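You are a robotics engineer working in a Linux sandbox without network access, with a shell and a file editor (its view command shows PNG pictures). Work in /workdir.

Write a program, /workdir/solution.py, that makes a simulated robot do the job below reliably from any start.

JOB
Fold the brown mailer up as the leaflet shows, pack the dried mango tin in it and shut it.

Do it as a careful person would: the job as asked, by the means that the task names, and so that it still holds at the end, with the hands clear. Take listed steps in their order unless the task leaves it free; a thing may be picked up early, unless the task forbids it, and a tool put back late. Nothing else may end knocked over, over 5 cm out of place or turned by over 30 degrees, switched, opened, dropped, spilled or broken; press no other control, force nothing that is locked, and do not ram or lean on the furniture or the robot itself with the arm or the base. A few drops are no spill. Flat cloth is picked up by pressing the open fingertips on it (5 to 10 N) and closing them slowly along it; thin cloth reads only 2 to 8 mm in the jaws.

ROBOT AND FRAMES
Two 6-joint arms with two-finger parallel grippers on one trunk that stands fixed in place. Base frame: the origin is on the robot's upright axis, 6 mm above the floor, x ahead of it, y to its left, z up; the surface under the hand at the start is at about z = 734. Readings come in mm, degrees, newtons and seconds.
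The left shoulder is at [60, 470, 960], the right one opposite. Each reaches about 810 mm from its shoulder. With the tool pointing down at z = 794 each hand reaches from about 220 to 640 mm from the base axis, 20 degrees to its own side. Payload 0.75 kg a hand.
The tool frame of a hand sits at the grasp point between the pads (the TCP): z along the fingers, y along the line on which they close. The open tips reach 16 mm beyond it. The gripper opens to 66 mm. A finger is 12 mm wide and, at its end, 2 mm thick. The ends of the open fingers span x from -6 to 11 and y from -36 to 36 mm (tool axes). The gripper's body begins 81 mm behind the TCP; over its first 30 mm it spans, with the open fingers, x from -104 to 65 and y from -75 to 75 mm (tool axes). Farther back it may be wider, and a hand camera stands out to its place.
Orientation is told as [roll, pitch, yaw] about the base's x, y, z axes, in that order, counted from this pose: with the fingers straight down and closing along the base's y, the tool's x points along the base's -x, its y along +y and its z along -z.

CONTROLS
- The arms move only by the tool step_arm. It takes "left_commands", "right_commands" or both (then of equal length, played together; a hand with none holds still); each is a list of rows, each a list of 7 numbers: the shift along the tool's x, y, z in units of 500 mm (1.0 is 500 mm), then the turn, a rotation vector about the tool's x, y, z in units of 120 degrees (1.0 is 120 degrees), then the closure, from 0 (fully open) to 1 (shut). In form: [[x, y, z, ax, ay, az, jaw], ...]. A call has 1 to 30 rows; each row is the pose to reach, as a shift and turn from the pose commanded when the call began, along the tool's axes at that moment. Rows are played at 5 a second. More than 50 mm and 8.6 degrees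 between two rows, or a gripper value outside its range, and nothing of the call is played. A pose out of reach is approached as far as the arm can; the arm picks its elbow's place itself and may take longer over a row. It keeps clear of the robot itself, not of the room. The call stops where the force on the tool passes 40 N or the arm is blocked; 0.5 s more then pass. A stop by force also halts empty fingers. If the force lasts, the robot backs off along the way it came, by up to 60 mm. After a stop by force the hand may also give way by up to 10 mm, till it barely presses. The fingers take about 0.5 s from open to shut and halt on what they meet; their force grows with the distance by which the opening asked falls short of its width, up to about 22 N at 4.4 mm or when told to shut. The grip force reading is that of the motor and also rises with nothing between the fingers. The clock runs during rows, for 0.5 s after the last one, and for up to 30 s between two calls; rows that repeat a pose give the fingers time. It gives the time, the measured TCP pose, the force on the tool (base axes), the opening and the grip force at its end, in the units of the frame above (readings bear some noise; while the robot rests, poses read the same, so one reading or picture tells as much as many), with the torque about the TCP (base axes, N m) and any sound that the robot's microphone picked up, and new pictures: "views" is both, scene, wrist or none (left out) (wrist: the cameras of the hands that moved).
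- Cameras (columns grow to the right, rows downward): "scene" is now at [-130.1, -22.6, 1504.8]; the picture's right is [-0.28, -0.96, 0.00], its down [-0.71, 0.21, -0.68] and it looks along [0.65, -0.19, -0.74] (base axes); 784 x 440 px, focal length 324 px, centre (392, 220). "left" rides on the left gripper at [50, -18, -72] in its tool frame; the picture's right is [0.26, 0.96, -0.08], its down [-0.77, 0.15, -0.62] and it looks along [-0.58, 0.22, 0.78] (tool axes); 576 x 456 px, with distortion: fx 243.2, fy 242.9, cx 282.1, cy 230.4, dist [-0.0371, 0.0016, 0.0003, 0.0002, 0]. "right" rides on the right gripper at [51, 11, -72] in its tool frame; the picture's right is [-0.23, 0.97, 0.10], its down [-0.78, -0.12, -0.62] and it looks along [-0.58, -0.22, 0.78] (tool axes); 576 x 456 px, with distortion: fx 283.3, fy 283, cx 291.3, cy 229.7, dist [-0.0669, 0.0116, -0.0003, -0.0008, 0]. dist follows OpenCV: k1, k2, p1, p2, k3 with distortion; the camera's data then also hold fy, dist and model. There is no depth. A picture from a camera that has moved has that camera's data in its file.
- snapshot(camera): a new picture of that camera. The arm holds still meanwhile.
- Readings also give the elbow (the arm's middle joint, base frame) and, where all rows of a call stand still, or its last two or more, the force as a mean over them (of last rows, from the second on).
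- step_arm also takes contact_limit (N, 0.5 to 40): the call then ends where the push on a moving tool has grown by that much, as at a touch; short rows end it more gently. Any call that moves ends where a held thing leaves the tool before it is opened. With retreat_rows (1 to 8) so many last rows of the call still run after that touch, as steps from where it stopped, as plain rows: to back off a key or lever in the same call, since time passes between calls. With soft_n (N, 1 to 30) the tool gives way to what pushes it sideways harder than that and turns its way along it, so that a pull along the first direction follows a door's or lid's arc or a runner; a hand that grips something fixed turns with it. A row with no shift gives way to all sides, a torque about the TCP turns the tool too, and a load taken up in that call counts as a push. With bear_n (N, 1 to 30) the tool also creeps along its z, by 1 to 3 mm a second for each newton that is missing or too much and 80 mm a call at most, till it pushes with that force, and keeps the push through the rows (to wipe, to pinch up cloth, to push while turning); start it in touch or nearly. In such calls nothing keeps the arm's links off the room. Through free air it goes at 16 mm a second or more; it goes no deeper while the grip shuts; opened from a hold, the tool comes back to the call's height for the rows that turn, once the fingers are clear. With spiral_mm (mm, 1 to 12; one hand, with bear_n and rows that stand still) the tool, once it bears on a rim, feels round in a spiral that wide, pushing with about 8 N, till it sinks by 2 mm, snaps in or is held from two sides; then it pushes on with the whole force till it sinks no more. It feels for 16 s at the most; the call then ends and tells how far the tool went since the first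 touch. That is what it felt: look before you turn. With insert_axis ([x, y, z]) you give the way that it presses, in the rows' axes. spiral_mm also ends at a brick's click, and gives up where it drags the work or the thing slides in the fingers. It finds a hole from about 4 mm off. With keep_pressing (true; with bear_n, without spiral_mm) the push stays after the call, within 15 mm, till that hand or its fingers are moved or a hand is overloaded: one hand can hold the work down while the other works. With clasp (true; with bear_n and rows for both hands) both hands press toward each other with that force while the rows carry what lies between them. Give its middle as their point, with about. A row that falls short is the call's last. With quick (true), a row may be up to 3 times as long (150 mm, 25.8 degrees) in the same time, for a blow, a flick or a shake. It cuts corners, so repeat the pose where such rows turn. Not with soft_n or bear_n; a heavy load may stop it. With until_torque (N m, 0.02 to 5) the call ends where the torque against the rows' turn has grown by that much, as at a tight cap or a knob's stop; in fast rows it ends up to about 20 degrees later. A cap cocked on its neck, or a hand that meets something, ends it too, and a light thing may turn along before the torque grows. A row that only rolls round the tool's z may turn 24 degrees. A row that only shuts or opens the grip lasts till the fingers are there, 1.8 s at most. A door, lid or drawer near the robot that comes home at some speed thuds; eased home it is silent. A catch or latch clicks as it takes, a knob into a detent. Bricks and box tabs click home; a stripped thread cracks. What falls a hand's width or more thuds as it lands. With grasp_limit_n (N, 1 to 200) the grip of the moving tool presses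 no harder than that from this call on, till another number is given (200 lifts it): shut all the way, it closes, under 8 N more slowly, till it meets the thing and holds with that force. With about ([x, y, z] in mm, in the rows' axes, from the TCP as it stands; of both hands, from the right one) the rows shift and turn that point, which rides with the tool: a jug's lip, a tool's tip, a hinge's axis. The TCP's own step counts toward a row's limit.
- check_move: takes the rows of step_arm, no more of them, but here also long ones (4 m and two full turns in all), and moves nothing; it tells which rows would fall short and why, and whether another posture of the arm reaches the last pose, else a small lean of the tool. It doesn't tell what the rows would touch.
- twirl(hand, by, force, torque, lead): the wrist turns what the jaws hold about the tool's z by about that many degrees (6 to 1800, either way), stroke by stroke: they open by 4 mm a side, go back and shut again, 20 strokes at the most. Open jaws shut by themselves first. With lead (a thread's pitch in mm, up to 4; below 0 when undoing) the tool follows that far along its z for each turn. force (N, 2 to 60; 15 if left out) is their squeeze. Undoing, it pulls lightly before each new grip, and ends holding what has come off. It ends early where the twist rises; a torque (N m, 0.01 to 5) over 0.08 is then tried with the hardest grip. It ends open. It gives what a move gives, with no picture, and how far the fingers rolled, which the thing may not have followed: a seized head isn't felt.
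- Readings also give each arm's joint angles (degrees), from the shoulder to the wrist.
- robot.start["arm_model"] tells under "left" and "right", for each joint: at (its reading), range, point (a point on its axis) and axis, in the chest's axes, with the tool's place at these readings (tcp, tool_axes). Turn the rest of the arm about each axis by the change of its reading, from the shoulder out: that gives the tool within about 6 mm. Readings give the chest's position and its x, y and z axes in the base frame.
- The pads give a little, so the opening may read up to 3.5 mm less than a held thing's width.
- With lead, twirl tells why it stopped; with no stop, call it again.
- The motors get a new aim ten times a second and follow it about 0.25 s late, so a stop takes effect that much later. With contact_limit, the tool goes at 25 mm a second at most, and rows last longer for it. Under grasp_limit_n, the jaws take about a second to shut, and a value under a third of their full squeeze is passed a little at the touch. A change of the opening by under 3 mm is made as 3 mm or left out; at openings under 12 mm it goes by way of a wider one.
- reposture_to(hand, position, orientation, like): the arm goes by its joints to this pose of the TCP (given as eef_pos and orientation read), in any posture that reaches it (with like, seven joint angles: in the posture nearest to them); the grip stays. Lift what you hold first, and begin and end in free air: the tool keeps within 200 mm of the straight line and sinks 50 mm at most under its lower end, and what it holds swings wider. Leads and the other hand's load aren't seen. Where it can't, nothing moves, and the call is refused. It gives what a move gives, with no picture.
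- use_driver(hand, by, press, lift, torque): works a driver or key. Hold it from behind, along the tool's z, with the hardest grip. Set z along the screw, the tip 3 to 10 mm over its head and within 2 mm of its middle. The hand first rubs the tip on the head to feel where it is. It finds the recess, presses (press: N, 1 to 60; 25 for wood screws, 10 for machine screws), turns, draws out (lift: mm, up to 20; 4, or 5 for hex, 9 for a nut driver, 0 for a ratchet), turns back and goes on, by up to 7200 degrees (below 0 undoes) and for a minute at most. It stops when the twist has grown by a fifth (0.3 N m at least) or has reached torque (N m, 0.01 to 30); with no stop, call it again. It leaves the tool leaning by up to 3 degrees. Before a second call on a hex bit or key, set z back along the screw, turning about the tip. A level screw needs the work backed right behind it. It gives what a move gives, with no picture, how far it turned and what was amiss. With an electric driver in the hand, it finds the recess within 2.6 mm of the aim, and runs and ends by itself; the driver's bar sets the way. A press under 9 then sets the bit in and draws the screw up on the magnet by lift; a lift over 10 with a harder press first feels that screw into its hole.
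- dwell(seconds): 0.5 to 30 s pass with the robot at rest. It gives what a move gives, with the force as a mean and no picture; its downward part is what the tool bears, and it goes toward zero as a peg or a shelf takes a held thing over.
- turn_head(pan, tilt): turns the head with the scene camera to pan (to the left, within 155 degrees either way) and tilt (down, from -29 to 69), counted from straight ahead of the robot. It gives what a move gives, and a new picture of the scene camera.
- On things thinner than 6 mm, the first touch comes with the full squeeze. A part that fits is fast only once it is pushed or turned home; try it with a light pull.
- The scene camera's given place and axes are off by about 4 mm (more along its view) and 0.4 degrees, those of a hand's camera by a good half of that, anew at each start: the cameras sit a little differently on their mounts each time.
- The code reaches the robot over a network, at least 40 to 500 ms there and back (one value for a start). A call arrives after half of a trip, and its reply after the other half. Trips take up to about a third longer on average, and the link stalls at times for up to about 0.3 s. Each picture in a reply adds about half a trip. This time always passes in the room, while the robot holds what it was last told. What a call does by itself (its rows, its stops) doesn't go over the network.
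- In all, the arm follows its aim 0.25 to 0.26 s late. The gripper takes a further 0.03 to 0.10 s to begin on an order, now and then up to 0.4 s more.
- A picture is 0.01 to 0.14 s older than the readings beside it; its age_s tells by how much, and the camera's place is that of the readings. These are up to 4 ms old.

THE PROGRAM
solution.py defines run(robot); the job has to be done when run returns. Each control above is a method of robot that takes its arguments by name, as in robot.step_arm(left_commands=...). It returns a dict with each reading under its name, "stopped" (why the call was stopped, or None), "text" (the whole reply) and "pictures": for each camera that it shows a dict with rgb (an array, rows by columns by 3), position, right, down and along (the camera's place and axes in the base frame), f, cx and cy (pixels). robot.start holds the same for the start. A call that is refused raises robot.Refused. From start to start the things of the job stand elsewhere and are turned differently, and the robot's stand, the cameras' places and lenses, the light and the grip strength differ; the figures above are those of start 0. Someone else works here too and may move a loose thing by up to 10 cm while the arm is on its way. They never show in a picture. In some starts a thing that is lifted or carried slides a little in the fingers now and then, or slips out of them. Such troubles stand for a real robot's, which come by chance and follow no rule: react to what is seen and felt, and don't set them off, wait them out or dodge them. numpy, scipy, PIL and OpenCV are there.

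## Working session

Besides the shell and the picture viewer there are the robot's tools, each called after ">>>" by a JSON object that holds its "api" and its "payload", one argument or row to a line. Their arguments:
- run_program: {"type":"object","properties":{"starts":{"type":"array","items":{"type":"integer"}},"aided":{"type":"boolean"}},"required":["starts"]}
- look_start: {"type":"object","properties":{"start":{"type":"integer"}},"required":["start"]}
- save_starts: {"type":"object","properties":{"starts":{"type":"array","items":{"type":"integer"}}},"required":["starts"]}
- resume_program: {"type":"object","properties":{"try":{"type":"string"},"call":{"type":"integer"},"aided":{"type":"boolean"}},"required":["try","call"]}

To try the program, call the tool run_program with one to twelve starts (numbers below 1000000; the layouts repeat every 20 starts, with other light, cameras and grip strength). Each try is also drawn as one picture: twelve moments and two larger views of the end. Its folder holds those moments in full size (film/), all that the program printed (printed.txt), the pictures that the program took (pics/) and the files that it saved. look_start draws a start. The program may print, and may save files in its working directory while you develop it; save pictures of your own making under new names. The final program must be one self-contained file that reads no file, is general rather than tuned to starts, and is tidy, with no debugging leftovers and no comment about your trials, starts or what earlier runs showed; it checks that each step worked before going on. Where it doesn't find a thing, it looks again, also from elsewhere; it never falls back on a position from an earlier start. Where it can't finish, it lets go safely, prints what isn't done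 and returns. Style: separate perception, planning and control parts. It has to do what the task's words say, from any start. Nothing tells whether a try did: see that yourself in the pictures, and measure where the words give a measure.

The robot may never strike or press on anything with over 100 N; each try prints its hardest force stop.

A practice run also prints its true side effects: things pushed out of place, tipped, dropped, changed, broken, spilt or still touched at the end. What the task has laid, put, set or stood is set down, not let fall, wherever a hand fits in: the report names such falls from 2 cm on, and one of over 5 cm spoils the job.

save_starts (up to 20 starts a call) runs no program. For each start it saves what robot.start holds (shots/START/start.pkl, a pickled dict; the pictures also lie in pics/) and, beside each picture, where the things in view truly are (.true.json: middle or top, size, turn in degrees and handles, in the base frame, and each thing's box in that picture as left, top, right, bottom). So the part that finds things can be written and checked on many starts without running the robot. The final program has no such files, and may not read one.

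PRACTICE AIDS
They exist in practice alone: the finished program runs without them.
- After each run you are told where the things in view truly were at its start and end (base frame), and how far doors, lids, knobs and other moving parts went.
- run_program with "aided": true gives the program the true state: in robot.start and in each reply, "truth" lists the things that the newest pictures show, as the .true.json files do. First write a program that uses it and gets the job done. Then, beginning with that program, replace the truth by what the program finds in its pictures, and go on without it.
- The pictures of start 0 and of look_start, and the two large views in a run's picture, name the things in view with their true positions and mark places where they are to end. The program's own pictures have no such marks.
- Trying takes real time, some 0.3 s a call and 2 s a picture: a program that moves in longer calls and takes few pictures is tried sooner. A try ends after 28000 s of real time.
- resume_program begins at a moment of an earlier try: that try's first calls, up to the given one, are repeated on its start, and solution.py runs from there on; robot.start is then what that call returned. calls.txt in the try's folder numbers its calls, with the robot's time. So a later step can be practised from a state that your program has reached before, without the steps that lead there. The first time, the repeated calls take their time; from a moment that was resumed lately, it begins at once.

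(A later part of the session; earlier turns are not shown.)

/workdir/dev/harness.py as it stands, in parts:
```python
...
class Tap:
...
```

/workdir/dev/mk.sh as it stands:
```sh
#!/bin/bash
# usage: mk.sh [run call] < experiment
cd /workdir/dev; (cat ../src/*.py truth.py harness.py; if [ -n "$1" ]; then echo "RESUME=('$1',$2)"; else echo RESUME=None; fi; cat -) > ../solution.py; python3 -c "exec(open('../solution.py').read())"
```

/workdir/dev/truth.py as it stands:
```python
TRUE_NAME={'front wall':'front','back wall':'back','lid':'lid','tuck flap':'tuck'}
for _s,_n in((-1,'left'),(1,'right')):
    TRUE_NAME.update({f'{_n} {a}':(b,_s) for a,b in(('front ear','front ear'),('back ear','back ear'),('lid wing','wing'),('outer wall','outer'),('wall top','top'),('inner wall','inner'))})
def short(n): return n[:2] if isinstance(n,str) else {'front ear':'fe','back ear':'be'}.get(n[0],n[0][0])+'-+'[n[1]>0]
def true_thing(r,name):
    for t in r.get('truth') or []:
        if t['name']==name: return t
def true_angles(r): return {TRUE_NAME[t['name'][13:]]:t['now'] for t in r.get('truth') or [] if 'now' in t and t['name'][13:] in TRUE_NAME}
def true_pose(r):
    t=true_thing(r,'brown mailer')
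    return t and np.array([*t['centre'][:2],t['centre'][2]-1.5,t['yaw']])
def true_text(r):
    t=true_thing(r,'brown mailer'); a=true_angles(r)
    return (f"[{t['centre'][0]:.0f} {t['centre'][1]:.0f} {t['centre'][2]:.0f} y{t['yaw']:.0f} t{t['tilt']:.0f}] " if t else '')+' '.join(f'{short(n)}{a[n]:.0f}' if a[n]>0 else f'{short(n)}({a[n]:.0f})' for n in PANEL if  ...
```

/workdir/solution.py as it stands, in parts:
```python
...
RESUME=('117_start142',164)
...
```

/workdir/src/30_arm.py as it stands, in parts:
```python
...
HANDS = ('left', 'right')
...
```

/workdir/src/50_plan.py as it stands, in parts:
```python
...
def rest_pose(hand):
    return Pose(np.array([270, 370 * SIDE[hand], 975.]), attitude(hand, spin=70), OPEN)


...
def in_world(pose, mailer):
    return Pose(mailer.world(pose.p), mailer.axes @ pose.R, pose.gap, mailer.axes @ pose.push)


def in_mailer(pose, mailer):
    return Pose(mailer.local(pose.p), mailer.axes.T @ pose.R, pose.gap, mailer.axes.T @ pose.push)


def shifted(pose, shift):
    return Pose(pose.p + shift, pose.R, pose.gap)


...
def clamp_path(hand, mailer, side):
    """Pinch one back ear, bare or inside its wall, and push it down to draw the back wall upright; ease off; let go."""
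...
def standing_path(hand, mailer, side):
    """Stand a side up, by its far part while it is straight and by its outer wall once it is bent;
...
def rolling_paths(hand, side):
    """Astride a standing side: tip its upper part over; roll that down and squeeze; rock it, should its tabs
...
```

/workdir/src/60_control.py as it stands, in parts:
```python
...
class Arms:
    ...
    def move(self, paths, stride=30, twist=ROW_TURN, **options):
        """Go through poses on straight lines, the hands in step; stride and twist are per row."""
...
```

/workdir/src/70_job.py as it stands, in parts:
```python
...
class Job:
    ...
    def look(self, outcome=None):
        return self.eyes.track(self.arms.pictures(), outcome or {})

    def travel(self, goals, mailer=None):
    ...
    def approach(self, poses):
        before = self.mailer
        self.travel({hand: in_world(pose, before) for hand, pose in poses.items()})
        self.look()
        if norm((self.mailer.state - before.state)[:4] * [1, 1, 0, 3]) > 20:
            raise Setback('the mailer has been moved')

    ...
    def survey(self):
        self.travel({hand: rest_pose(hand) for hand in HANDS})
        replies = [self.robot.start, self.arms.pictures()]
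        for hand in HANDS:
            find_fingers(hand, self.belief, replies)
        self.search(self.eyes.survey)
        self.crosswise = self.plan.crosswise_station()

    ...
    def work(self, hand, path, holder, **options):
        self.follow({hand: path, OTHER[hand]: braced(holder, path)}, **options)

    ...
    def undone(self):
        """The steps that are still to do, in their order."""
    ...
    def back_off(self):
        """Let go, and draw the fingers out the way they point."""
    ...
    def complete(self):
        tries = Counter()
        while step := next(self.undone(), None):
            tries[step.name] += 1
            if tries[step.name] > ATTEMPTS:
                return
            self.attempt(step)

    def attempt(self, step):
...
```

```bash
cd /workdir && cut -c1-230 runs/119_start142/printed.txt | grep -v "^ *$" | head -42
```

```text
STEP #164 594s roll the left side over
#165 600s l(-223,-17,21)e(3,3,5)w8 F(-1,-3,2) r(70,37,80)e(1,0,-6)w36 F(10,-8,-1) | [405 13 737 y-93 t0] fr83 ba64 li(-8) tu68 o-20 fe+87 be+89
#166 601s look q0.83 [405 12 736 y-92] fr83 ba65 li(-9) tu70 fe-91 be-86 o-19 fe+87 be+91 | [405 13 737 y-93 t0] fr83 ba64 li(-8) tu68 o-20 fe+87 be+89
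#167 606s r(86,38,30)e(0,1,-6)w2 F(-2,4,3) | [405 12 737 y-93 t0] fr83 ba64 li(-8) fe-90 o-20 fe+87 be+92
#168 608s r(87,24,17)e(2,0,-8)w2 F(-2,1,15) | [405 11 737 y-94 t0] fr83 ba92 li(-8) fe-90 o-19 fe+87 be+91
#169 609s look q0.86 [405 11 736 y-94] fr83 ba92 li(-9) tu70 fe-91 be-86 o-19 fe+87 be+91 | [405 11 737 y-94 t0] fr83 ba92 li(-8) fe-90 o-19 fe+87 be+91
#170 617s l(-103,-18,52)e(4,2,8)w42 F(-4,-5,6) r(86,25,16)e(2,-2,-9)w2 F(3,0,9) | [400 9 737 y-91 t0] ba92 fe-90 be-90 o-88 t-14 i-13 fe+87 be+94
#171 621s l(-89,-18,39)e(3,2,9)w52 F(1,1,2) r(86,24,15)e(2,-3,-10)w2 F(0,0,13) | [397 7 737 y-89 t0] ba92 fe-90 be-90 w-(-5) o-90 t-48 i-30 fe+87 be+95
#172 623s r(85,26,20)e(1,-2,-4)w2 F(2,-2,-2) | [398 7 738 y-89 t1] ba89 fe-90 be-90 o-90 t-51 i-30 fe+87 be+95
#173 624s look q0.63 [399 5 736 y-89] fr83 ba92 li(-9) tu70 fe-89 be-89 o-88 t-75 i-9 fe+87 be+91 | [398 7 738 y-89 t1] ba89 fe-90 be-90 o-90 t-51 i-30 fe+87 be+95
#174 630s l(-88,-7,22)e(5,7,11)w9 F(-5,-3,6) r(85,30,22)e(4,3,-2)w2 F(2,0,0) | [403 4 739 y-89 t2] fr84 ba87 fe-90 be-90 o-90 t-71 i-109 fe+86 be+96
   ! 175 heard: click, click
#175 633s l(-89,-7,15)e(4,6,9)w10 F(-2,0,19) | [402 4 738 y-90 t1] fr86 ba88 fe-90 be-90 o-90 t-81 i-100 fe+86 be+96
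#176 635s l(-93,-9,6)e(0,4,0)w10 F(3,3,12) | [400 8 738 y-91 t1] fr87 ba88 fe-90 be-90 o-90 t-81 i-100 fe+86 be+94
#177 638s r(104,27,78)e(0,0,-3)w36 F(-8,6,-3) | [400 9 737 y-91 t0] fr87 ba88 fe-90 be-90 o-90 t-81 i-100 fe+86 be+89
#178 642s l(-111,-20,101)e(1,0,6)w66 F(5,3,-4) | [407 11 737 y-94 t0] fr88 fe-90 be-90 o-90 t-80 i-99 fe+86 be+89
#179 648s l(-195,11,181)e(1,1,8)w66 F(3,6,-2) r(199,1,172)e(0,0,0)w63 F(-4,7,-2) | [407 11 737 y-94 t0] tu63 fe-90 be-90 o-90 t-80 i-99 fe+86 be+89
#180 649s look q0.84 [407 10 736 y-94] fr88 ba88 li(-10) tu63 fe-89 be-89 o-89 t-88 i-93 fe+85 be+91 | [407 11 737 y-94 t0] tu63 fe-90 be-90 o-90 t-80 i-99 fe+86 be+89
  => [407 11 737 y-94 t0] tu63 fe-90 be-90 o-90 t-80 i-99 fe+86 be+89 
STEP #180 649s press the left side home
#181 659s l(-71,1,83)e(1,1,5)w0 F(-3,-3,3) | [407 11 737 y-94 t0] fr88 ba88 li(-10) tu63 fe-90 be-90 o-90 t-80 i-99 fe+86 be+89
#182 660s look q0.77 [407 10 736 y-94] fr88 ba88 li(-10) tu63 fe-89 be-88 o-89 t-86 i-94 fe+85 be+91 | [407 11 737 y-94 t0] fr88 ba88 li(-10) tu63 fe-90 be-90 o-90 t-80 i-99 fe+86 be+89
#183 665s l(-72,-2,52)e(0,-2,2)w0 F(-2,-3,24) | [407 11 737 y-94 t0] fr88 ba88 li(-10) tu63 fe-90 be-90 o-90 t-94 i-86 fe+86 be+89
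#184 667s l(-71,2,82)e(2,2,7)w0 F(4,4,-5) | [407 11 737 y-94 t0] fr88 ba88 li(-10) tu63 fe-90 be-90 o-90 t-93 i-87 fe+86 be+89
#185 671s l(-194,-8,180)e(1,0,7)w66 F(2,4,-2) r(200,18,168)e(0,-1,-4)w63 F(2,-6,0) | [407 11 737 y-94 t0] tu63 fe-90 be-90 o-90 t-93 i-87 fe+86 be+89
#186 672s look q0.80 [408 10 736 y-94] fr90 ba90 li(-13) tu64 fe-90 be-90 o-90 t-90 i-90 fe+84 be+91 | [407 11 737 y-94 t0] tu63 fe-90 be-90 o-90 t-93 i-87 fe+86 be+89
  => [407 11 737 y-94 t0] tu63 fe-90 be-90 o-90 t-93 i-87 fe+86 be+89 
STEP #186 672s get the right side off the table
#187 676s r(222,-30,15)e(0,1,-3)w63 F(-1,2,0) | [407 11 737 y-94 t0] tu63 fe-90 be-90 o-90 t-93 i-87 fe+86 be+89
#188 679s l(-42,-37,86)e(3,-1,5)w40 F(-4,-4,1) | [407 11 737 y-94 t0] fr88 li(-10) fe-90 be-90 o-90 t-93 i-87 fe+86 be+89
#189 680s look q0.74 [408 10 736 y-94] fr90 ba90 li(-13) tu64 fe-90 be-90 o-90 t-90 i-90 fe+84 be+91 | [407 11 737 y-94 t0] fr88 ba88 li(-10) fe-90 be-90 o-90 t-93 i-87 fe+86
#190 684s l(-44,-56,39)e(1,0,3)w2 F(0,0,2) | [408 11 737 y-94 t0] fr88 ba88 li(-10) fe-90 be-90 o-90 t-93 i-87 fe+86 be+89
#191 685s l(-43,-55,54)e(2,1,4)w2 F(6,6,-3) r(222,-29,6)e(0,1,-2)w63 F(1,-3,4) | [408 8 755 y-95 t3] fr88 ba88 li(-10) fe-90 be-90 o-90 t-93 i-87 fe+86 be+89
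#192 687s r(186,-30,6)e(0,1,-2)w63 F(2,-3,3) | [407 8 754 y-95 t3] fr88 ba88 li(-10) fe-90 be-90 o-90 t-93 i-87 fe+86 be+89
#193 689s l(-45,-55,38)e(0,1,3)w2 F(0,0,15) r(182,-29,23)e(1,1,0)w64 F(1,1,-6) | [408 12 737 y-94 t0] fr89 ba88 fe-90 be-90 o-90 t-93 i-87 fe+86 be+89 o+11 t+6 i+5
#194 694s l(-45,-55,39)e(0,1,3)w2 F(2,1,15) r(203,-29,76)e(-2,1,2)w63 F(-3,5,-5) | [408 12 737 y-94 t0] fr89 ba88 li(-9) fe-90 be-90 o-90 t-93 i-87 fe+86 o+18
#195 697s l(-41,-33,43)e(4,3,8)w40 F(3,1,-4) | [409 11 737 y-94 t0] fr89 ba88 li(-9) fe-90 be-90 o-90 t-93 i-87 fe+86 o+18
#196 699s l(-44,-36,85)e(1,1,4)w40 F(0,1,-4) | [409 11 737 y-94 t0] fr89 li(-9) fe-90 be-90 o-90 t-93 i-87 fe+86 o+18
#197 703s l(-193,-8,180)e(2,0,7)w66 F(2,7,-2) r(200,18,171)e(0,-1,-1)w63 F(0,0,-4) | [409 11 737 y-94 t0] tu63 fe-90 be-90 o-90 t-93 i-87 fe+86 be+89 o+18
#198 704s look q0.84 [409 10 736 y-94] fr90 ba90 li(-12) tu64 fe-90 be-90 o-90 t-90 i-90 fe+83 be+90 o+18 | [409 11 737 y-94 t0] tu63 fe-90 be-90 o-90 t-93 i-87 fe+86 be+89 o+18
  => [409 11 737 y-94 t0] tu63 fe-90 be-90 o-90 t-93 i-87 fe+86 be+89 o+18 
STEP #198 704s roll the right side over
```

```bash
cd /workdir && dev/mk.sh 117_start142 179 <<'E'
def main(j):
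    Tap.verbose=3
    side=-1; hand='left'; other='right'
    j.approach({hand: shifted(standing_path(hand, j.mailer, side)[0], 10 * Z), other: clamp_path(other, j.mailer, -side)[0]})
    *clamp, firm, easy, free, away = [in_world(pose, j.mailer) for pose in clamp_path(other, j.mailer, -side)]
    j.arms.move({other: clamp[:3]}, stride=8, pause=2)
    j.arms.move({other: clamp[3:] + [firm]}, stride=5)
    j.look({'back': 91})
    tip, roll, rock, stroke, leave = rolling_paths(hand, side)
    P=standing_path(hand, j.mailer, side)
    j.work(hand,P[:-1],in_mailer(firm, j.mailer), stride=7)
    for p in P[-1:]+tip+roll[:3]: j.work(hand,[p],in_mailer(firm, j.mailer), stride=4,twist=3)
E
```

```text
(no output)
```

>>> {"api": "resume_program", "payload": {
  "try": "117_start142",
  "call": 179,
  "aided": true
}}

```text
start 142: the program ran to its end; ended at 689 s after 13 calls; force stops 0; side effects: mailer right back ear is still touched; mailer left inner is still touched; mailer flap is still touched; picture: runs/120_start142/film.png
truly, at the start (base frame, mm): brown mailer middle [327.0, 132.0, 737.0], turned -92.0 degrees; dried mango tin middle [304.0, -140.0, 752.0], turned 36.0 degrees; brown mailer inside top [331.0, 131.0, 738.0], turned -92.0 degrees; brown mailer right inner wall middle [320.0, -45.0, 737.0], turned to 0.0 degrees (shut 90.0, open 0.0); brown mailer right wall top middle [321.0, -16.0, 737.0], turned to 0.0 degrees (shut 90.0, open 0.0); brown mailer right outer wall middle [322.0, 14.0, 737.0], turned to -0.0 degrees (shut 90.0, open 0.0); brown mailer left outer wall middle [331.0, 249.0, 737.0], turned to -0.0 degrees (shut 90.0, open 0.0); brown mailer left wall top middle [332.0, 279.0, 737.0], turned to 0.0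 degrees (shut 90.0, open 0.0); brown mailer left back ear middle [412.0, 241.0, 737.0], turned to 0.0 degrees (shut 90.0, open 0.0); brown mailer right back ear middle [404.0, 16.0, 737.0], turned to 0.0 degrees (shut 90.0, open 0.0); brown mailer left inner wall middle [333.0, 308.0, 737.0], turned to 0.0 degrees (shut 90.0, open 0.0); brown mailer right front ear middle [241.0, 22.0, 737.0], turned to -0.0 degrees (shut 90.0, open 0.0); brown mailer left front ear middle [249.0, 247.0, 737.0], turned to -0.0 degrees (shut 90.0, open 0.0); brown mailer back wall middle [410.0, 129.0, 737.0], turned to -0.0 degrees (shut 90.0, open 0.0); brown mailer front wall middle [244.0, 135.0, 737.0], turned to 0.0 degrees (shut 90.0, open 0.0); brown mailer left lid wing middle [496.0, 224.0, 737.0], turned to 0.0 degrees (shut 90.0, open 0.0)
truly, at the end (base frame, mm): brown mailer middle [389.0, -15.0, 737.0], turned -87.0 degrees; dried mango tin middle [352.0, -424.0, 752.0], turned 14.0 degrees; brown mailer inside top [393.0, -15.0, 738.0], turned -87.0 degrees; brown mailer left outer wall middle [385.0, 76.0, 764.0], turned to 88.1 degrees (shut 90.0, open 0.0); brown mailer left inner wall middle [386.0, 61.0, 771.0], turned to 104.0 degrees (shut 90.0, open 0.0); brown mailer right back ear middle [424.0, -101.0, 761.0], turned to 91.5 degrees (shut 90.0, open 0.0); brown mailer left wall top middle [385.0, 74.0, 793.0], turned to 53.4 degrees (shut 90.0, open 0.0); brown mailer left front ear middle [351.0, 71.0, 765.0], turned to 89.2 degrees (shut 90.0, open 0.0); brown mailer right outer wall middle [395.0, -133.0, 737.0], turned to 0.4 degrees (shut 90.0, open 0.0); brown mailer right wall top middle [396.0, -162.0, 737.0], turned to 0.0 degrees (shut 90.0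, open 0.0); brown mailer right lid wing middle [455.0, -112.0, 845.0], turned to 0.3 degrees (shut 90.0, open 0.0); brown mailer back wall middle [445.0, -13.0, 764.0], turned to 91.8 degrees (shut 90.0, open 0.0); brown mailer right inner wall middle [397.0, -192.0, 737.0], turned to 0.0 degrees (shut 90.0, open 0.0); brown mailer front wall middle [330.0, -18.0, 763.0], turned to 84.1 degrees (shut 90.0, open 0.0); brown mailer left lid wing middle [447.0, 86.0, 846.0], turned to 0.1 degrees (shut 90.0, open 0.0); brown mailer lid middle [451.0, -13.0, 845.0], turned to -8.7 degrees (shut 90.0, open 0.0)
truly, parts that move: brown mailer right inner wall turns from 90 (shut) to 0 (open) degrees: 0 at the start, 0 to 0 on the way, 0 at the end; brown mailer right wall top turns from 90 (shut) to 0 (open) degrees: 0 at the start, 0 to 0 on the way, 0 at the end; brown mailer right outer wall turns from 90 (shut) to 0 (open) degrees: -0 at the start, -0 to 0.9 on the way, 0.4 at the end; brown mailer left outer wall turns from 90 (shut) to 0 (open) degrees: -0 at the start, -0 to 90.5 on the way, 88.1 at the end; brown mailer left wall top turns from 90 (shut) to 0 (open) degrees: 0 at the start, 0 to 71.6 on the way, 53.4 at the end; brown mailer left back ear turns from 90 (shut) to 0 (open) degrees: 0 at the start, 0 to 91 on the way, 89.1 at the end; brown mailer right back ear turns from 90 (shut) to 0 (open) degrees: 0 at the start, 0 to 99.1 on the way, 91.5 at the end; brown mailer left inner wall turns from 90 (shut) to 0 (open) degrees: 0 at the start, 0 to 109.7 on the way, 104 at the end
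```

```bash
cd /workdir && cut -c1-230 runs/120_start142/printed.txt | grep -v "^ *$" | head -42; cat dev/show.py; sed -n 15,45p src/20_mailer.py
```

```text
#180 656s l(-160,-19,46)e(3,1,5)w7 F(0,0,3) r(70,32,78)e(1,0,-5)w35 F(7,-7,0) | [392 -11 737 y-87 t0] ba72 li(-9) fe-89 be-86 o-51 t-41 i-64 fe+86 be+89
#181 657s look q0.77 [392 -11 736 y-87] fr83 ba73 li(-11) tu70 fe-88 be-90 o-50 t-50 i-54 fe+87 be+90 | [392 -11 737 y-87 t0] ba72 li(-9) fe-89 be-86 o-51 t-41 i-64 fe+86 be+89
#182 662s r(87,32,28)e(0,0,-4)w2 F(5,-5,4) | [392 -11 737 y-87 t0] fr83 ba72 fe-89 be-86 o-51 t-41 i-64 fe+86 be+90
#183 664s r(87,24,19)e(1,0,-6)w2 F(-3,2,14) | [392 -11 737 y-88 t0] fr83 ba90 fe-89 be-86 o-51 t-41 i-64 fe+86 be+90
#184 665s look q0.75 [392 -11 736 y-87] fr83 ba90 li(-10) tu70 fe-88 be-90 o-50 t-50 i-54 fe+87 be+90 | [392 -11 737 y-88 t0] fr83 ba91 fe-89 be-87 o-51 t-41 i-64 fe+86 be+90
#185 673s l(-89,-23,50)e(7,-3,9)w7 F(-5,-3,4) r(87,22,19)e(1,-2,-7)w2 F(0,2,0) | [387 -15 737 y-86 t0] ba91 fe-90 be-90 o-90 t-41 i-64 fe+86 be+93
#186 675s l(-97,-19,46)e(2,0,6)w25 F(1,1,-6) r(88,23,18)e(2,-2,-7)w2 F(-7,5,8) | [387 -15 737 y-86 t0] ba91 fe-90 be-89 o-76 t-41 i-63 fe+86 be+92
#187 677s l(-86,-23,44)e(6,-3,6)w55 F(-2,0,-4) r(88,22,18)e(2,-2,-7)w2 F(1,1,6) | [384 -18 737 y-83 t0] ba91 fe-90 be-89 o-86 t-41 i-63 fe+86 be+95
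#188 680s l(-88,-23,35)e(4,-3,5)w52 F(-5,-4,3) r(88,22,18)e(2,-3,-7)w2 F(1,1,5) | [383 -18 737 y-83 t0] ba92 fe-90 be-89 o-82 t-41 i-63 fe+86 be+95
#189 681s l(-91,-22,32)e(1,-2,2)w52 F(-1,-1,3) r(88,22,18)e(2,-3,-7)w2 F(-1,3,7) | [383 -18 737 y-83 t0] ba92 fe-90 be-89 o-76 t-42 i-64 fe+86 be+95
#190 684s l(-87,-20,32)e(4,-2,5)w44 F(-5,-4,4) r(88,22,18)e(2,-3,-7)w2 F(1,0,7) | [383 -18 737 y-83 t0] ba92 fe-95 be-89 o-81 t-40 i-81 fe+86 be+95
#191 686s l(-92,-13,25)e(0,2,4)w42 F(-7,-3,3) r(88,22,18)e(2,-3,-7)w2 F(-4,3,8) | [385 -17 737 y-85 t0] fr84 ba92 li(-8) fe-89 o-85 t-53 i-87 be+94
#192 688s l(-95,-7,18)e(-3,8,5)w34 F(-9,-3,5) r(89,22,18)e(3,-3,-8)w2 F(-1,1,11) | [389 -15 737 y-87 t0] fr84 ba92 li(-9) fe-89 o-88 t-53 i-104 be+92
exec(open('/workdir/dev/lib.py').read())
run=sys.argv[1]; ims=[]
for n in map(int,sys.argv[2:]):
    r=reply(run,n)
    for c in ('scene','left','right'):
        im=r['pictures'][c]['rgb'][...,::-1].copy()
        ims.append(im[:,104:680].copy() if c=='scene' else im[::-1,::-1].copy())
tile(ims,3,scale=.8)


def cut_pattern():
    """The panels of the flat blank, each with its crease and its outline, parents first."""
    notch = [(0.1, -100), (5.5, -101.5), (9.5, -105.5), (11, -111.3), (87.4, -111.3), (87.4, -56.5)]
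    tuck = [(75, 219), (74.6, 246), (72.6, 253.7), (68.7, 259.3), (63, 263.2), (54.5, 266.3)]
    ear = [(87.4, 59.6), (135.5, 59.6), (139.5, 64), (139.5, 93), (113, 106.5), (87.4, 108.5)]
    wing = [(79.5, 113), (89, 116), (99, 123.5), (107, 132.5), (114.5, 143.5), (123, 159), (123, 197),
            (79.5, 213)]
    inner = [(202, 18.7), (205, 21.2), (205, 39), (202, 41.4), (202, 51.3), (150.7, 54.2)]
    rows = [('floor', None, 0, Y, rectangle(-90.7, 90.7, -56.5, 56.5)),
            ('front', 'floor', 56.5, -Y, notch + mirrored(notch, -1)),
            ('back', 'floor', 56.5, Y, rectangle(-87.4, 87.4, 56.5, 109.5)),
            ('lid', 'back', 109.5, Y, rectangle(-79.5, 79.5, 109.5, 219)),
            ('tuck', 'lid', 219, Y, tuck + mirrored(tuck, -1))]
    for s in (-1, 1):
        rows += [(('front ear', s), 'front', 87.4, s * X, mirrored(ear, s, -1)),
                 (('back ear', s), 'back', 87.4, s * X, mirrored(ear, s)),
                 (('wing', s), 'lid', 79.5, s * X, mirrored(wing, s)),
                 (('outer', s), 'floor', 90.7, s * X, mirrored(rectangle(90.7, 143.8, -57.8, 57.8), s)),
                 (('top', s), ('outer', s), 143.8, s * X, mirrored(rectangle(143.8, 150.7, -53.9, 53.9), s)),
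                 (('inner', s), ('top', s), 150.7, s * X, mirrored(mirrored(inner, 1, -1) + inner, s))]
    index = {row[0]: k for k, row in enumerate(rows)}
    return index, [Panel(index.get(parent), out * reach + Z * CARD / 2, out, np.array(outline, float))
                   for _, parent, reach, out, outline in rows]


PANEL, PANELS = cut_pattern()
N_MAILER = 3 + len(PANELS)
SLOTS = [np.array(mirrored(rectangle(81.2, 85.8, 18.2, 42), su, sv)[::-1]) for su in (-1, 1) for sv in (-1, 1)]
SHEET_ORIGIN, SHEET_SCALE = np.array([-220, -130]), 4
```

```bash
cd /workdir && python3 dev/show.py 120_start142 186 189 191
```

```text
(no output)
```

View /tmp/m.png

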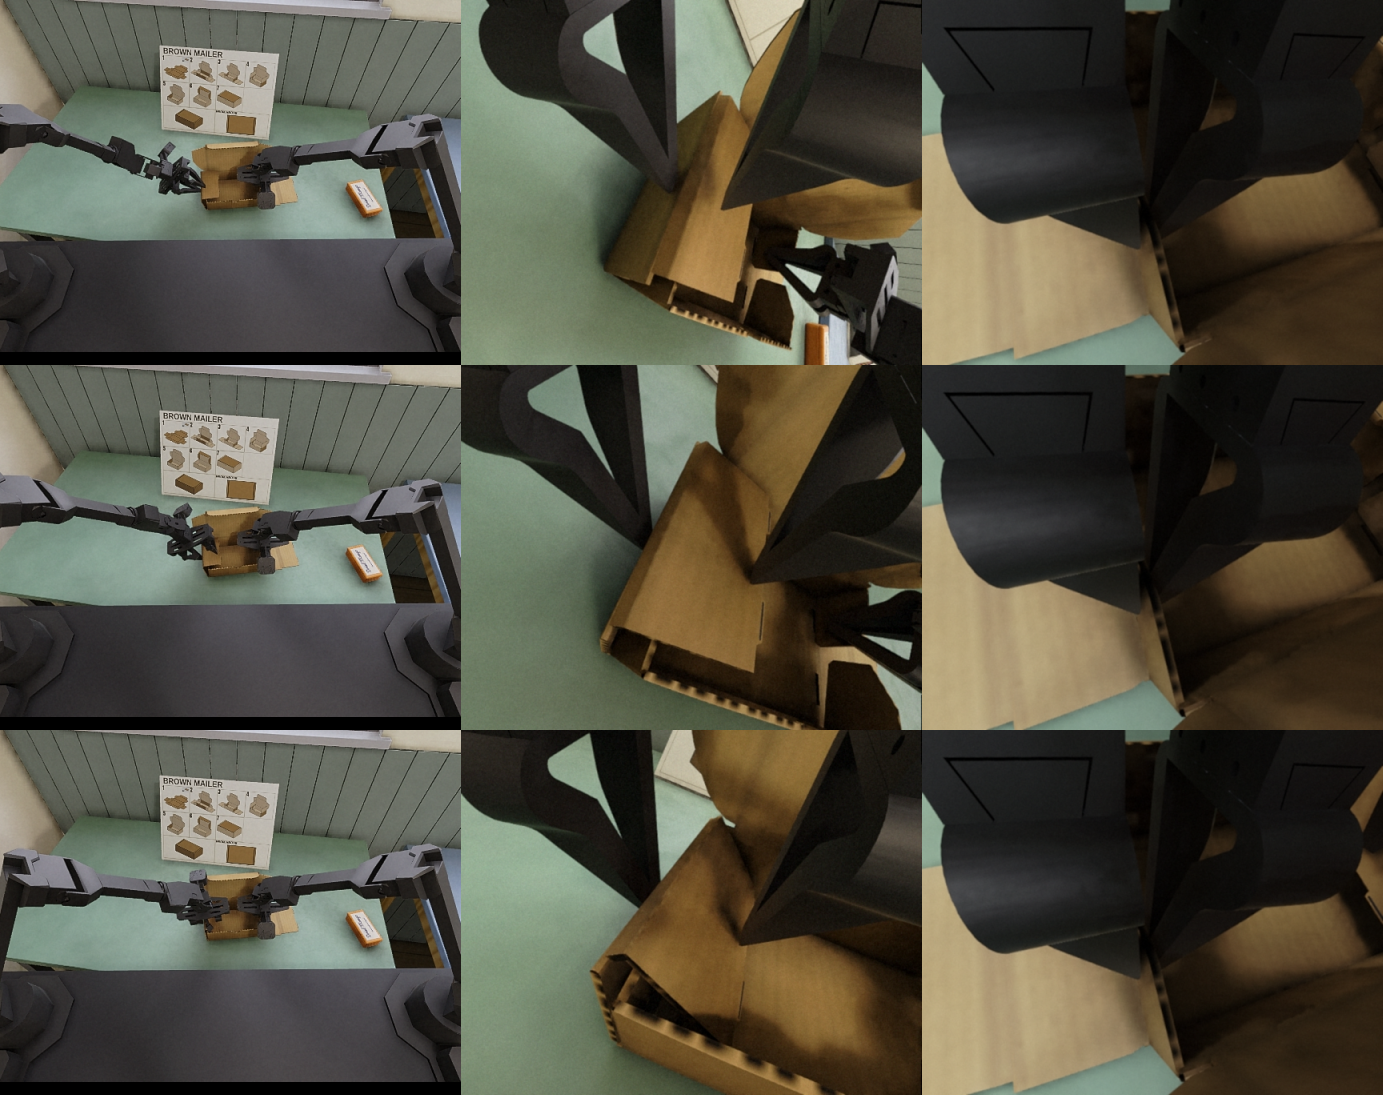

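```bash
cd /workdir && dev/mk.sh 117_start142 179 <<'E'
def main(j):
    Tap.verbose=1
    for _ in range(3):
        j.attempt(next(j.undone()))
        if j.locked: break
E
```

```text
(no output)
```

>>> {"api": "resume_program", "payload": {
  "try": "117_start142",
  "call": 179,
  "aided": true
}}

```text
start 142: the program ran to its end; ended at 724 s after 22 calls; force stops 0; side effects: none; picture: runs/121_start142/film.png
truly, at the start (base frame, mm): brown mailer middle [327.0, 132.0, 737.0], turned -92.0 degrees; dried mango tin middle [304.0, -140.0, 752.0], turned 36.0 degrees; brown mailer inside top [331.0, 131.0, 738.0], turned -92.0 degrees; brown mailer right inner wall middle [320.0, -45.0, 737.0], turned to 0.0 degrees (shut 90.0, open 0.0); brown mailer right wall top middle [321.0, -16.0, 737.0], turned to 0.0 degrees (shut 90.0, open 0.0); brown mailer right outer wall middle [322.0, 14.0, 737.0], turned to -0.0 degrees (shut 90.0, open 0.0); brown mailer left outer wall middle [331.0, 249.0, 737.0], turned to -0.0 degrees (shut 90.0, open 0.0); brown mailer left wall top middle [332.0, 279.0, 737.0], turned to 0.0 degrees (shut 90.0, open 0.0); brown mailer left back ear middle [412.0, 241.0, 737.0], turned to 0.0 degrees (shut 90.0, open 0.0); brown mailer right back ear middle [404.0, 16.0, 737.0], turned to 0.0 degrees (shut 90.0, open 0.0); brown mailer left inner wall middle [333.0, 308.0, 737.0], turned to 0.0 degrees (shut 90.0, open 0.0); brown mailer right front ear middle [241.0, 22.0, 737.0], turned to -0.0 degrees (shut 90.0, open 0.0); brown mailer left front ear middle [249.0, 247.0, 737.0], turned to -0.0 degrees (shut 90.0, open 0.0); brown mailer back wall middle [410.0, 129.0, 737.0], turned to -0.0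 degrees (shut 90.0, open 0.0); brown mailer front wall middle [244.0, 135.0, 737.0], turned to 0.0 degrees (shut 90.0, open 0.0); brown mailer left lid wing middle [496.0, 224.0, 737.0], turned to 0.0 degrees (shut 90.0, open 0.0)
truly, at the end (base frame, mm): brown mailer middle [392.0, -15.0, 737.0], turned -85.0 degrees; dried mango tin middle [352.0, -424.0, 752.0], turned 14.0 degrees; brown mailer inside top [396.0, -15.0, 738.0], turned -85.0 degrees; brown mailer left lid wing middle [454.0, 89.0, 845.0], turned to 0.1 degrees (shut 90.0, open 0.0); brown mailer right lid wing middle [471.0, -108.0, 845.0], turned to 0.3 degrees (shut 90.0, open 0.0); brown mailer left wall top middle [385.0, 72.0, 789.0], turned to 93.6 degrees (shut 90.0, open 0.0); brown mailer right front ear middle [367.0, -107.0, 763.0], turned to 86.3 degrees (shut 90.0, open 0.0); brown mailer right inner wall middle [407.0, -191.0, 737.0], turned to 0.0 degrees (shut 90.0, open 0.0); brown mailer right wall top middle [405.0, -162.0, 737.0], turned to 0.0 degrees (shut 90.0, open 0.0); brown mailer left outer wall middle [385.0, 75.0, 763.0], turned to 89.5 degrees (shut 90.0, open 0.0); brown mailer right back ear middle [432.0, -100.0, 763.0], turned to 89.2 degrees (shut 90.0, open 0.0); brown mailer right outer wall middle [402.0, -132.0, 737.0], turned to 0.6 degrees (shut 90.0, open 0.0); brown mailer left front ear middle [353.0, 69.0, 763.0], turned to 89.5 degrees (shut 90.0, open 0.0); brown mailer left inner wall middle [385.0, 68.0, 763.0], turned to 85.6 degrees (shut 90.0, open 0.0); brown mailer left back ear middle [418.0, 75.0, 763.0], turned to 89.5 degrees (shut 90.0, open 0.0); brown mailer tuck flap middle [456.0, -10.0, 911.0], turned to 63.2 degrees (shut 90.0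, open 0.0)
truly, parts that move: brown mailer right inner wall turns from 90 (shut) to 0 (open) degrees: 0 at the start, 0 to 0 on the way, 0 at the end; brown mailer right wall top turns from 90 (shut) to 0 (open) degrees: 0 at the start, 0 to 0 on the way, 0 at the end; brown mailer right outer wall turns from 90 (shut) to 0 (open) degrees: -0 at the start, -0 to 1.2 on the way, 0.6 at the end; brown mailer left outer wall turns from 90 (shut) to 0 (open) degrees: -0 at the start, -0 to 90 on the way, 89.5 at the end; brown mailer left wall top turns from 90 (shut) to 0 (open) degrees: 0 at the start, 0 to 95 on the way, 93.6 at the end; brown mailer left back ear turns from 90 (shut) to 0 (open) degrees: 0 at the start, 0 to 89.6 on the way, 89.5 at the end; brown mailer right back ear turns from 90 (shut) to 0 (open) degrees: 0 at the start, 0 to 97.6 on the way, 89.2 at the end; brown mailer left inner wall turns from 90 (shut) to 0 (open) degrees: 0 at the start, 0 to 111.8 on the way, 85.6 at the end
```

```bash
cd /workdir && cut -c1-230 runs/121_start142/printed.txt | grep -v "^ *$" | head -42
```

```text
STEP #179 649s roll the left side over
#180 656s l(-160,-19,46)e(3,1,5)w7 F(1,1,2) r(71,31,77)e(2,0,-5)w35 F(6,-6,1) | [392 -11 737 y-87 t0] ba72 li(-9) fe-89 be-86 o-51 t-41 i-64 fe+86 be+89
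#181 657s look q0.82 [392 -11 736 y-87] fr83 ba73 li(-11) tu70 fe-89 be-90 o-50 t-50 i-54 fe+87 be+90 | [392 -11 737 y-87 t0] ba72 li(-9) fe-89 be-86 o-51 t-41 i-64 fe+86 be+89
#182 661s r(86,32,27)e(0,0,-6)w2 F(-3,3,3) | [392 -11 737 y-87 t0] fr83 ba72 fe-89 be-86 o-51 t-41 i-64 fe+86 be+91
#183 663s r(88,25,19)e(2,0,-6)w2 F(-4,5,12) | [393 -12 737 y-88 t0] fr83 ba88 fe-89 be-85 o-51 t-41 i-64 fe+86 be+90
#184 664s look q0.82 [393 -13 736 y-88] fr83 ba89 li(-11) tu70 fe-89 be-90 o-50 t-50 i-55 fe+87 be+90 | [393 -12 737 y-88 t0] fr83 ba88 fe-89 be-85 o-51 t-41 i-64 fe+86 be+90
#185 670s l(-98,-19,45)e(1,0,5)w25 F(0,0,-6) r(87,24,18)e(3,-1,-7)w2 F(-2,3,10) | [389 -14 737 y-86 t0] ba90 fe-90 be-89 o-78 t-41 i-63 fe+86 be+92
#186 674s l(-91,-22,33)e(1,-2,3)w52 F(-1,0,3) r(87,25,18)e(2,-1,-7)w2 F(1,1,11) | [385 -17 737 y-83 t0] ba90 fe-90 be-89 o-80 t-41 i-63 fe+86 be+95
#187 676s r(86,28,24)e(2,2,0)w2 F(2,-2,-2) | [387 -19 739 y-83 t2] ba86 fe-90 be-88 o-76 t-42 i-65 fe+86 be+96
#188 677s look q0.65 [388 -21 736 y-83] fr83 ba89 li(-11) tu70 fe-89 be-89 o-75 t-73 i-61 fe+87 be+90 | [387 -19 739 y-83 t2] ba86 fe-90 be-88 o-76 t-42 i-65 fe+86 be+96
#189 682s l(-88,-9,21)e(5,5,9)w9 F(-6,-2,5) r(85,30,25)e(6,5,1)w2 F(-1,2,-3) | [391 -22 741 y-82 t3] fr83 ba85 fe-90 be-90 o-90 t-68 i-112 fe+86 be+98
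#190 684s l(-92,-10,6)e(1,2,0)w9 F(4,2,14) | [388 -20 739 y-83 t1] fr83 ba86 fe-90 be-90 o-90 t-78 i-103 fe+86 be+96
#191 686s l(-92,-10,5)e(0,2,-1)w9 F(5,2,13) | [388 -19 739 y-83 t1] fr83 ba86 fe-90 be-90 o-90 t-78 i-102 fe+86 be+96
#192 689s r(101,22,80)e(-1,1,-2)w36 F(-6,5,-3) | [388 -19 737 y-83 t0] fr83 ba86 fe-90 be-90 o-90 t-80 i-100 fe+86 be+89
#193 694s l(-112,-20,99)e(0,0,4)w66 F(6,3,-4) | [392 -15 737 y-85 t0] fr83 fe-89 be-90 o-90 t-78 i-100 fe+86 be+89
#194 700s l(-201,33,181)e(1,0,8)w66 F(4,4,-1) r(190,-19,174)e(-1,1,1)w64 F(-2,7,-2) | [392 -15 737 y-85 t0] tu63 fe-89 be-90 o-90 t-78 i-100 fe+86 be+89
#195 701s look q0.86 [393 -16 736 y-85] fr84 ba87 li(-10) tu64 fe-86 be-88 o-90 t-89 i-93 fe+86 be+90 | [392 -15 737 y-85 t0] tu63 fe-89 be-90 o-90 t-78 i-100 fe+86 be+89
  => [392 -15 737 y-85 t0] tu63 fe-89 be-90 o-90 t-78 i-100 fe+86 be+89 WRONG t-89
STEP #195 701s press the left side home
#196 710s l(-71,-1,83)e(1,-1,5)w0 F(-1,0,2) | [392 -15 737 y-85 t0] fr83 ba86 li(-10) tu63 fe-89 be-90 o-90 t-78 i-100 fe+86 be+89
#197 711s look q0.85 [393 -16 736 y-85] fr83 ba87 li(-10) tu64 fe-85 be-88 o-89 t-87 i-94 fe+86 be+90 | [392 -15 737 y-85 t0] fr83 ba86 li(-10) tu63 fe-89 be-90 o-90 t-78 i-100 fe+86 be+89
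   ! 198 heard: click, click
#198 716s l(-73,-1,52)e(-1,-1,2)w0 F(-1,-2,22) | [392 -15 737 y-85 t0] fr88 ba88 li(-10) tu63 fe-90 be-90 o-90 t-95 i-86 fe+86 be+89
#199 718s l(-69,2,83)e(3,2,8)w0 F(4,4,-4) | [392 -15 737 y-85 t0] fr88 ba88 li(-10) tu63 fe-90 be-90 o-90 t-94 i-86 fe+86 be+89
#200 722s l(-200,22,180)e(2,-1,7)w66 F(1,0,-3) r(194,-12,168)e(1,-1,-4)w64 F(1,-5,-2) | [392 -15 737 y-85 t0] tu63 fe-90 be-90 o-90 t-94 i-86 fe+86 be+89
#201 723s look q0.82 [393 -16 736 y-85] fr90 ba90 li(-13) tu65 fe-90 be-90 o-90 t-90 i-90 fe+86 be+90 | [392 -15 737 y-85 t0] tu63 fe-90 be-90 o-90 t-94 i-86 fe+86 be+89
  => [392 -15 737 y-85 t0] tu63 fe-90 be-90 o-90 t-94 i-86 fe+86 be+89 
```

```bash
cd /workdir && cat > dev/full.py <<'E'
ATTEMPTS=8
def main(j):
    try:
        if not RESUME: j.survey()
        j.complete()
        print('\nSTEP END',[s.name for s in j.undone()])
    except Setback as e:
        print('\nSTEP END GIVING UP',e); traceback.print_exc(file=sys.stdout); j.back_off()
    j.travel({hand: rest_pose(hand) for hand in HANDS})
    j.robot.turn_head(pan=150,tilt=-25)
E
dev/mk.sh < dev/full.py; cat dev/brief.py
```

```text
# brief.py K : per run only the steps with trouble or repeats
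import sys,glob,re,collections
for d in sorted(glob.glob('/workdir/runs/*'))[-int(sys.argv[1]):]:
    steps=[];tail=[];seen=collections.Counter()
    for l in open(d+'/printed.txt'):
        if l.startswith('STEP END'): tail.append(' END '+l[9:80].strip())
        elif l.startswith('STEP'):
            w=l.split(); nm=''.join(x[:3].capitalize() for x in w[3:] if x not in('the','to','and','in','off','over'))[:9]; seen[nm]+=1
            steps.append([' '+w[1]+nm]+(['*'] if seen[nm]>(3 if nm[:3] in('Lay','Mak') else 1) else []))
        elif l.startswith('Trying'): (steps[-1] if steps else tail).append('[FAIL '+(l.split(': ',1)[1] if steps else l).strip().replace('the ','')[:75]+']')
        elif 'LOOK FAILED' in l: steps[-1].append('[LOOK]')
        elif 'thud' in l or 'left the tool' in l or 'passed its limit' in l: steps[-1].append('['+l.strip()[:60]+']')
        elif 'WRONG' in l:
            w=[x for x in l.split('WRONG')[1].split() if not re.match(r'[ti][-+]',x)]
            if w: steps[-1].append('[WRONG '+' '.join(w)+']')
        elif 'Error' in l or '.Setback' in l or l.startswith(('Giving','Not done','The mailer is')): tail.append(' || '+l.strip()[:200])
    print('==',d.split('/')[-1],''.join(''.join(s) for s in steps if len(s)>1),*tail)
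```

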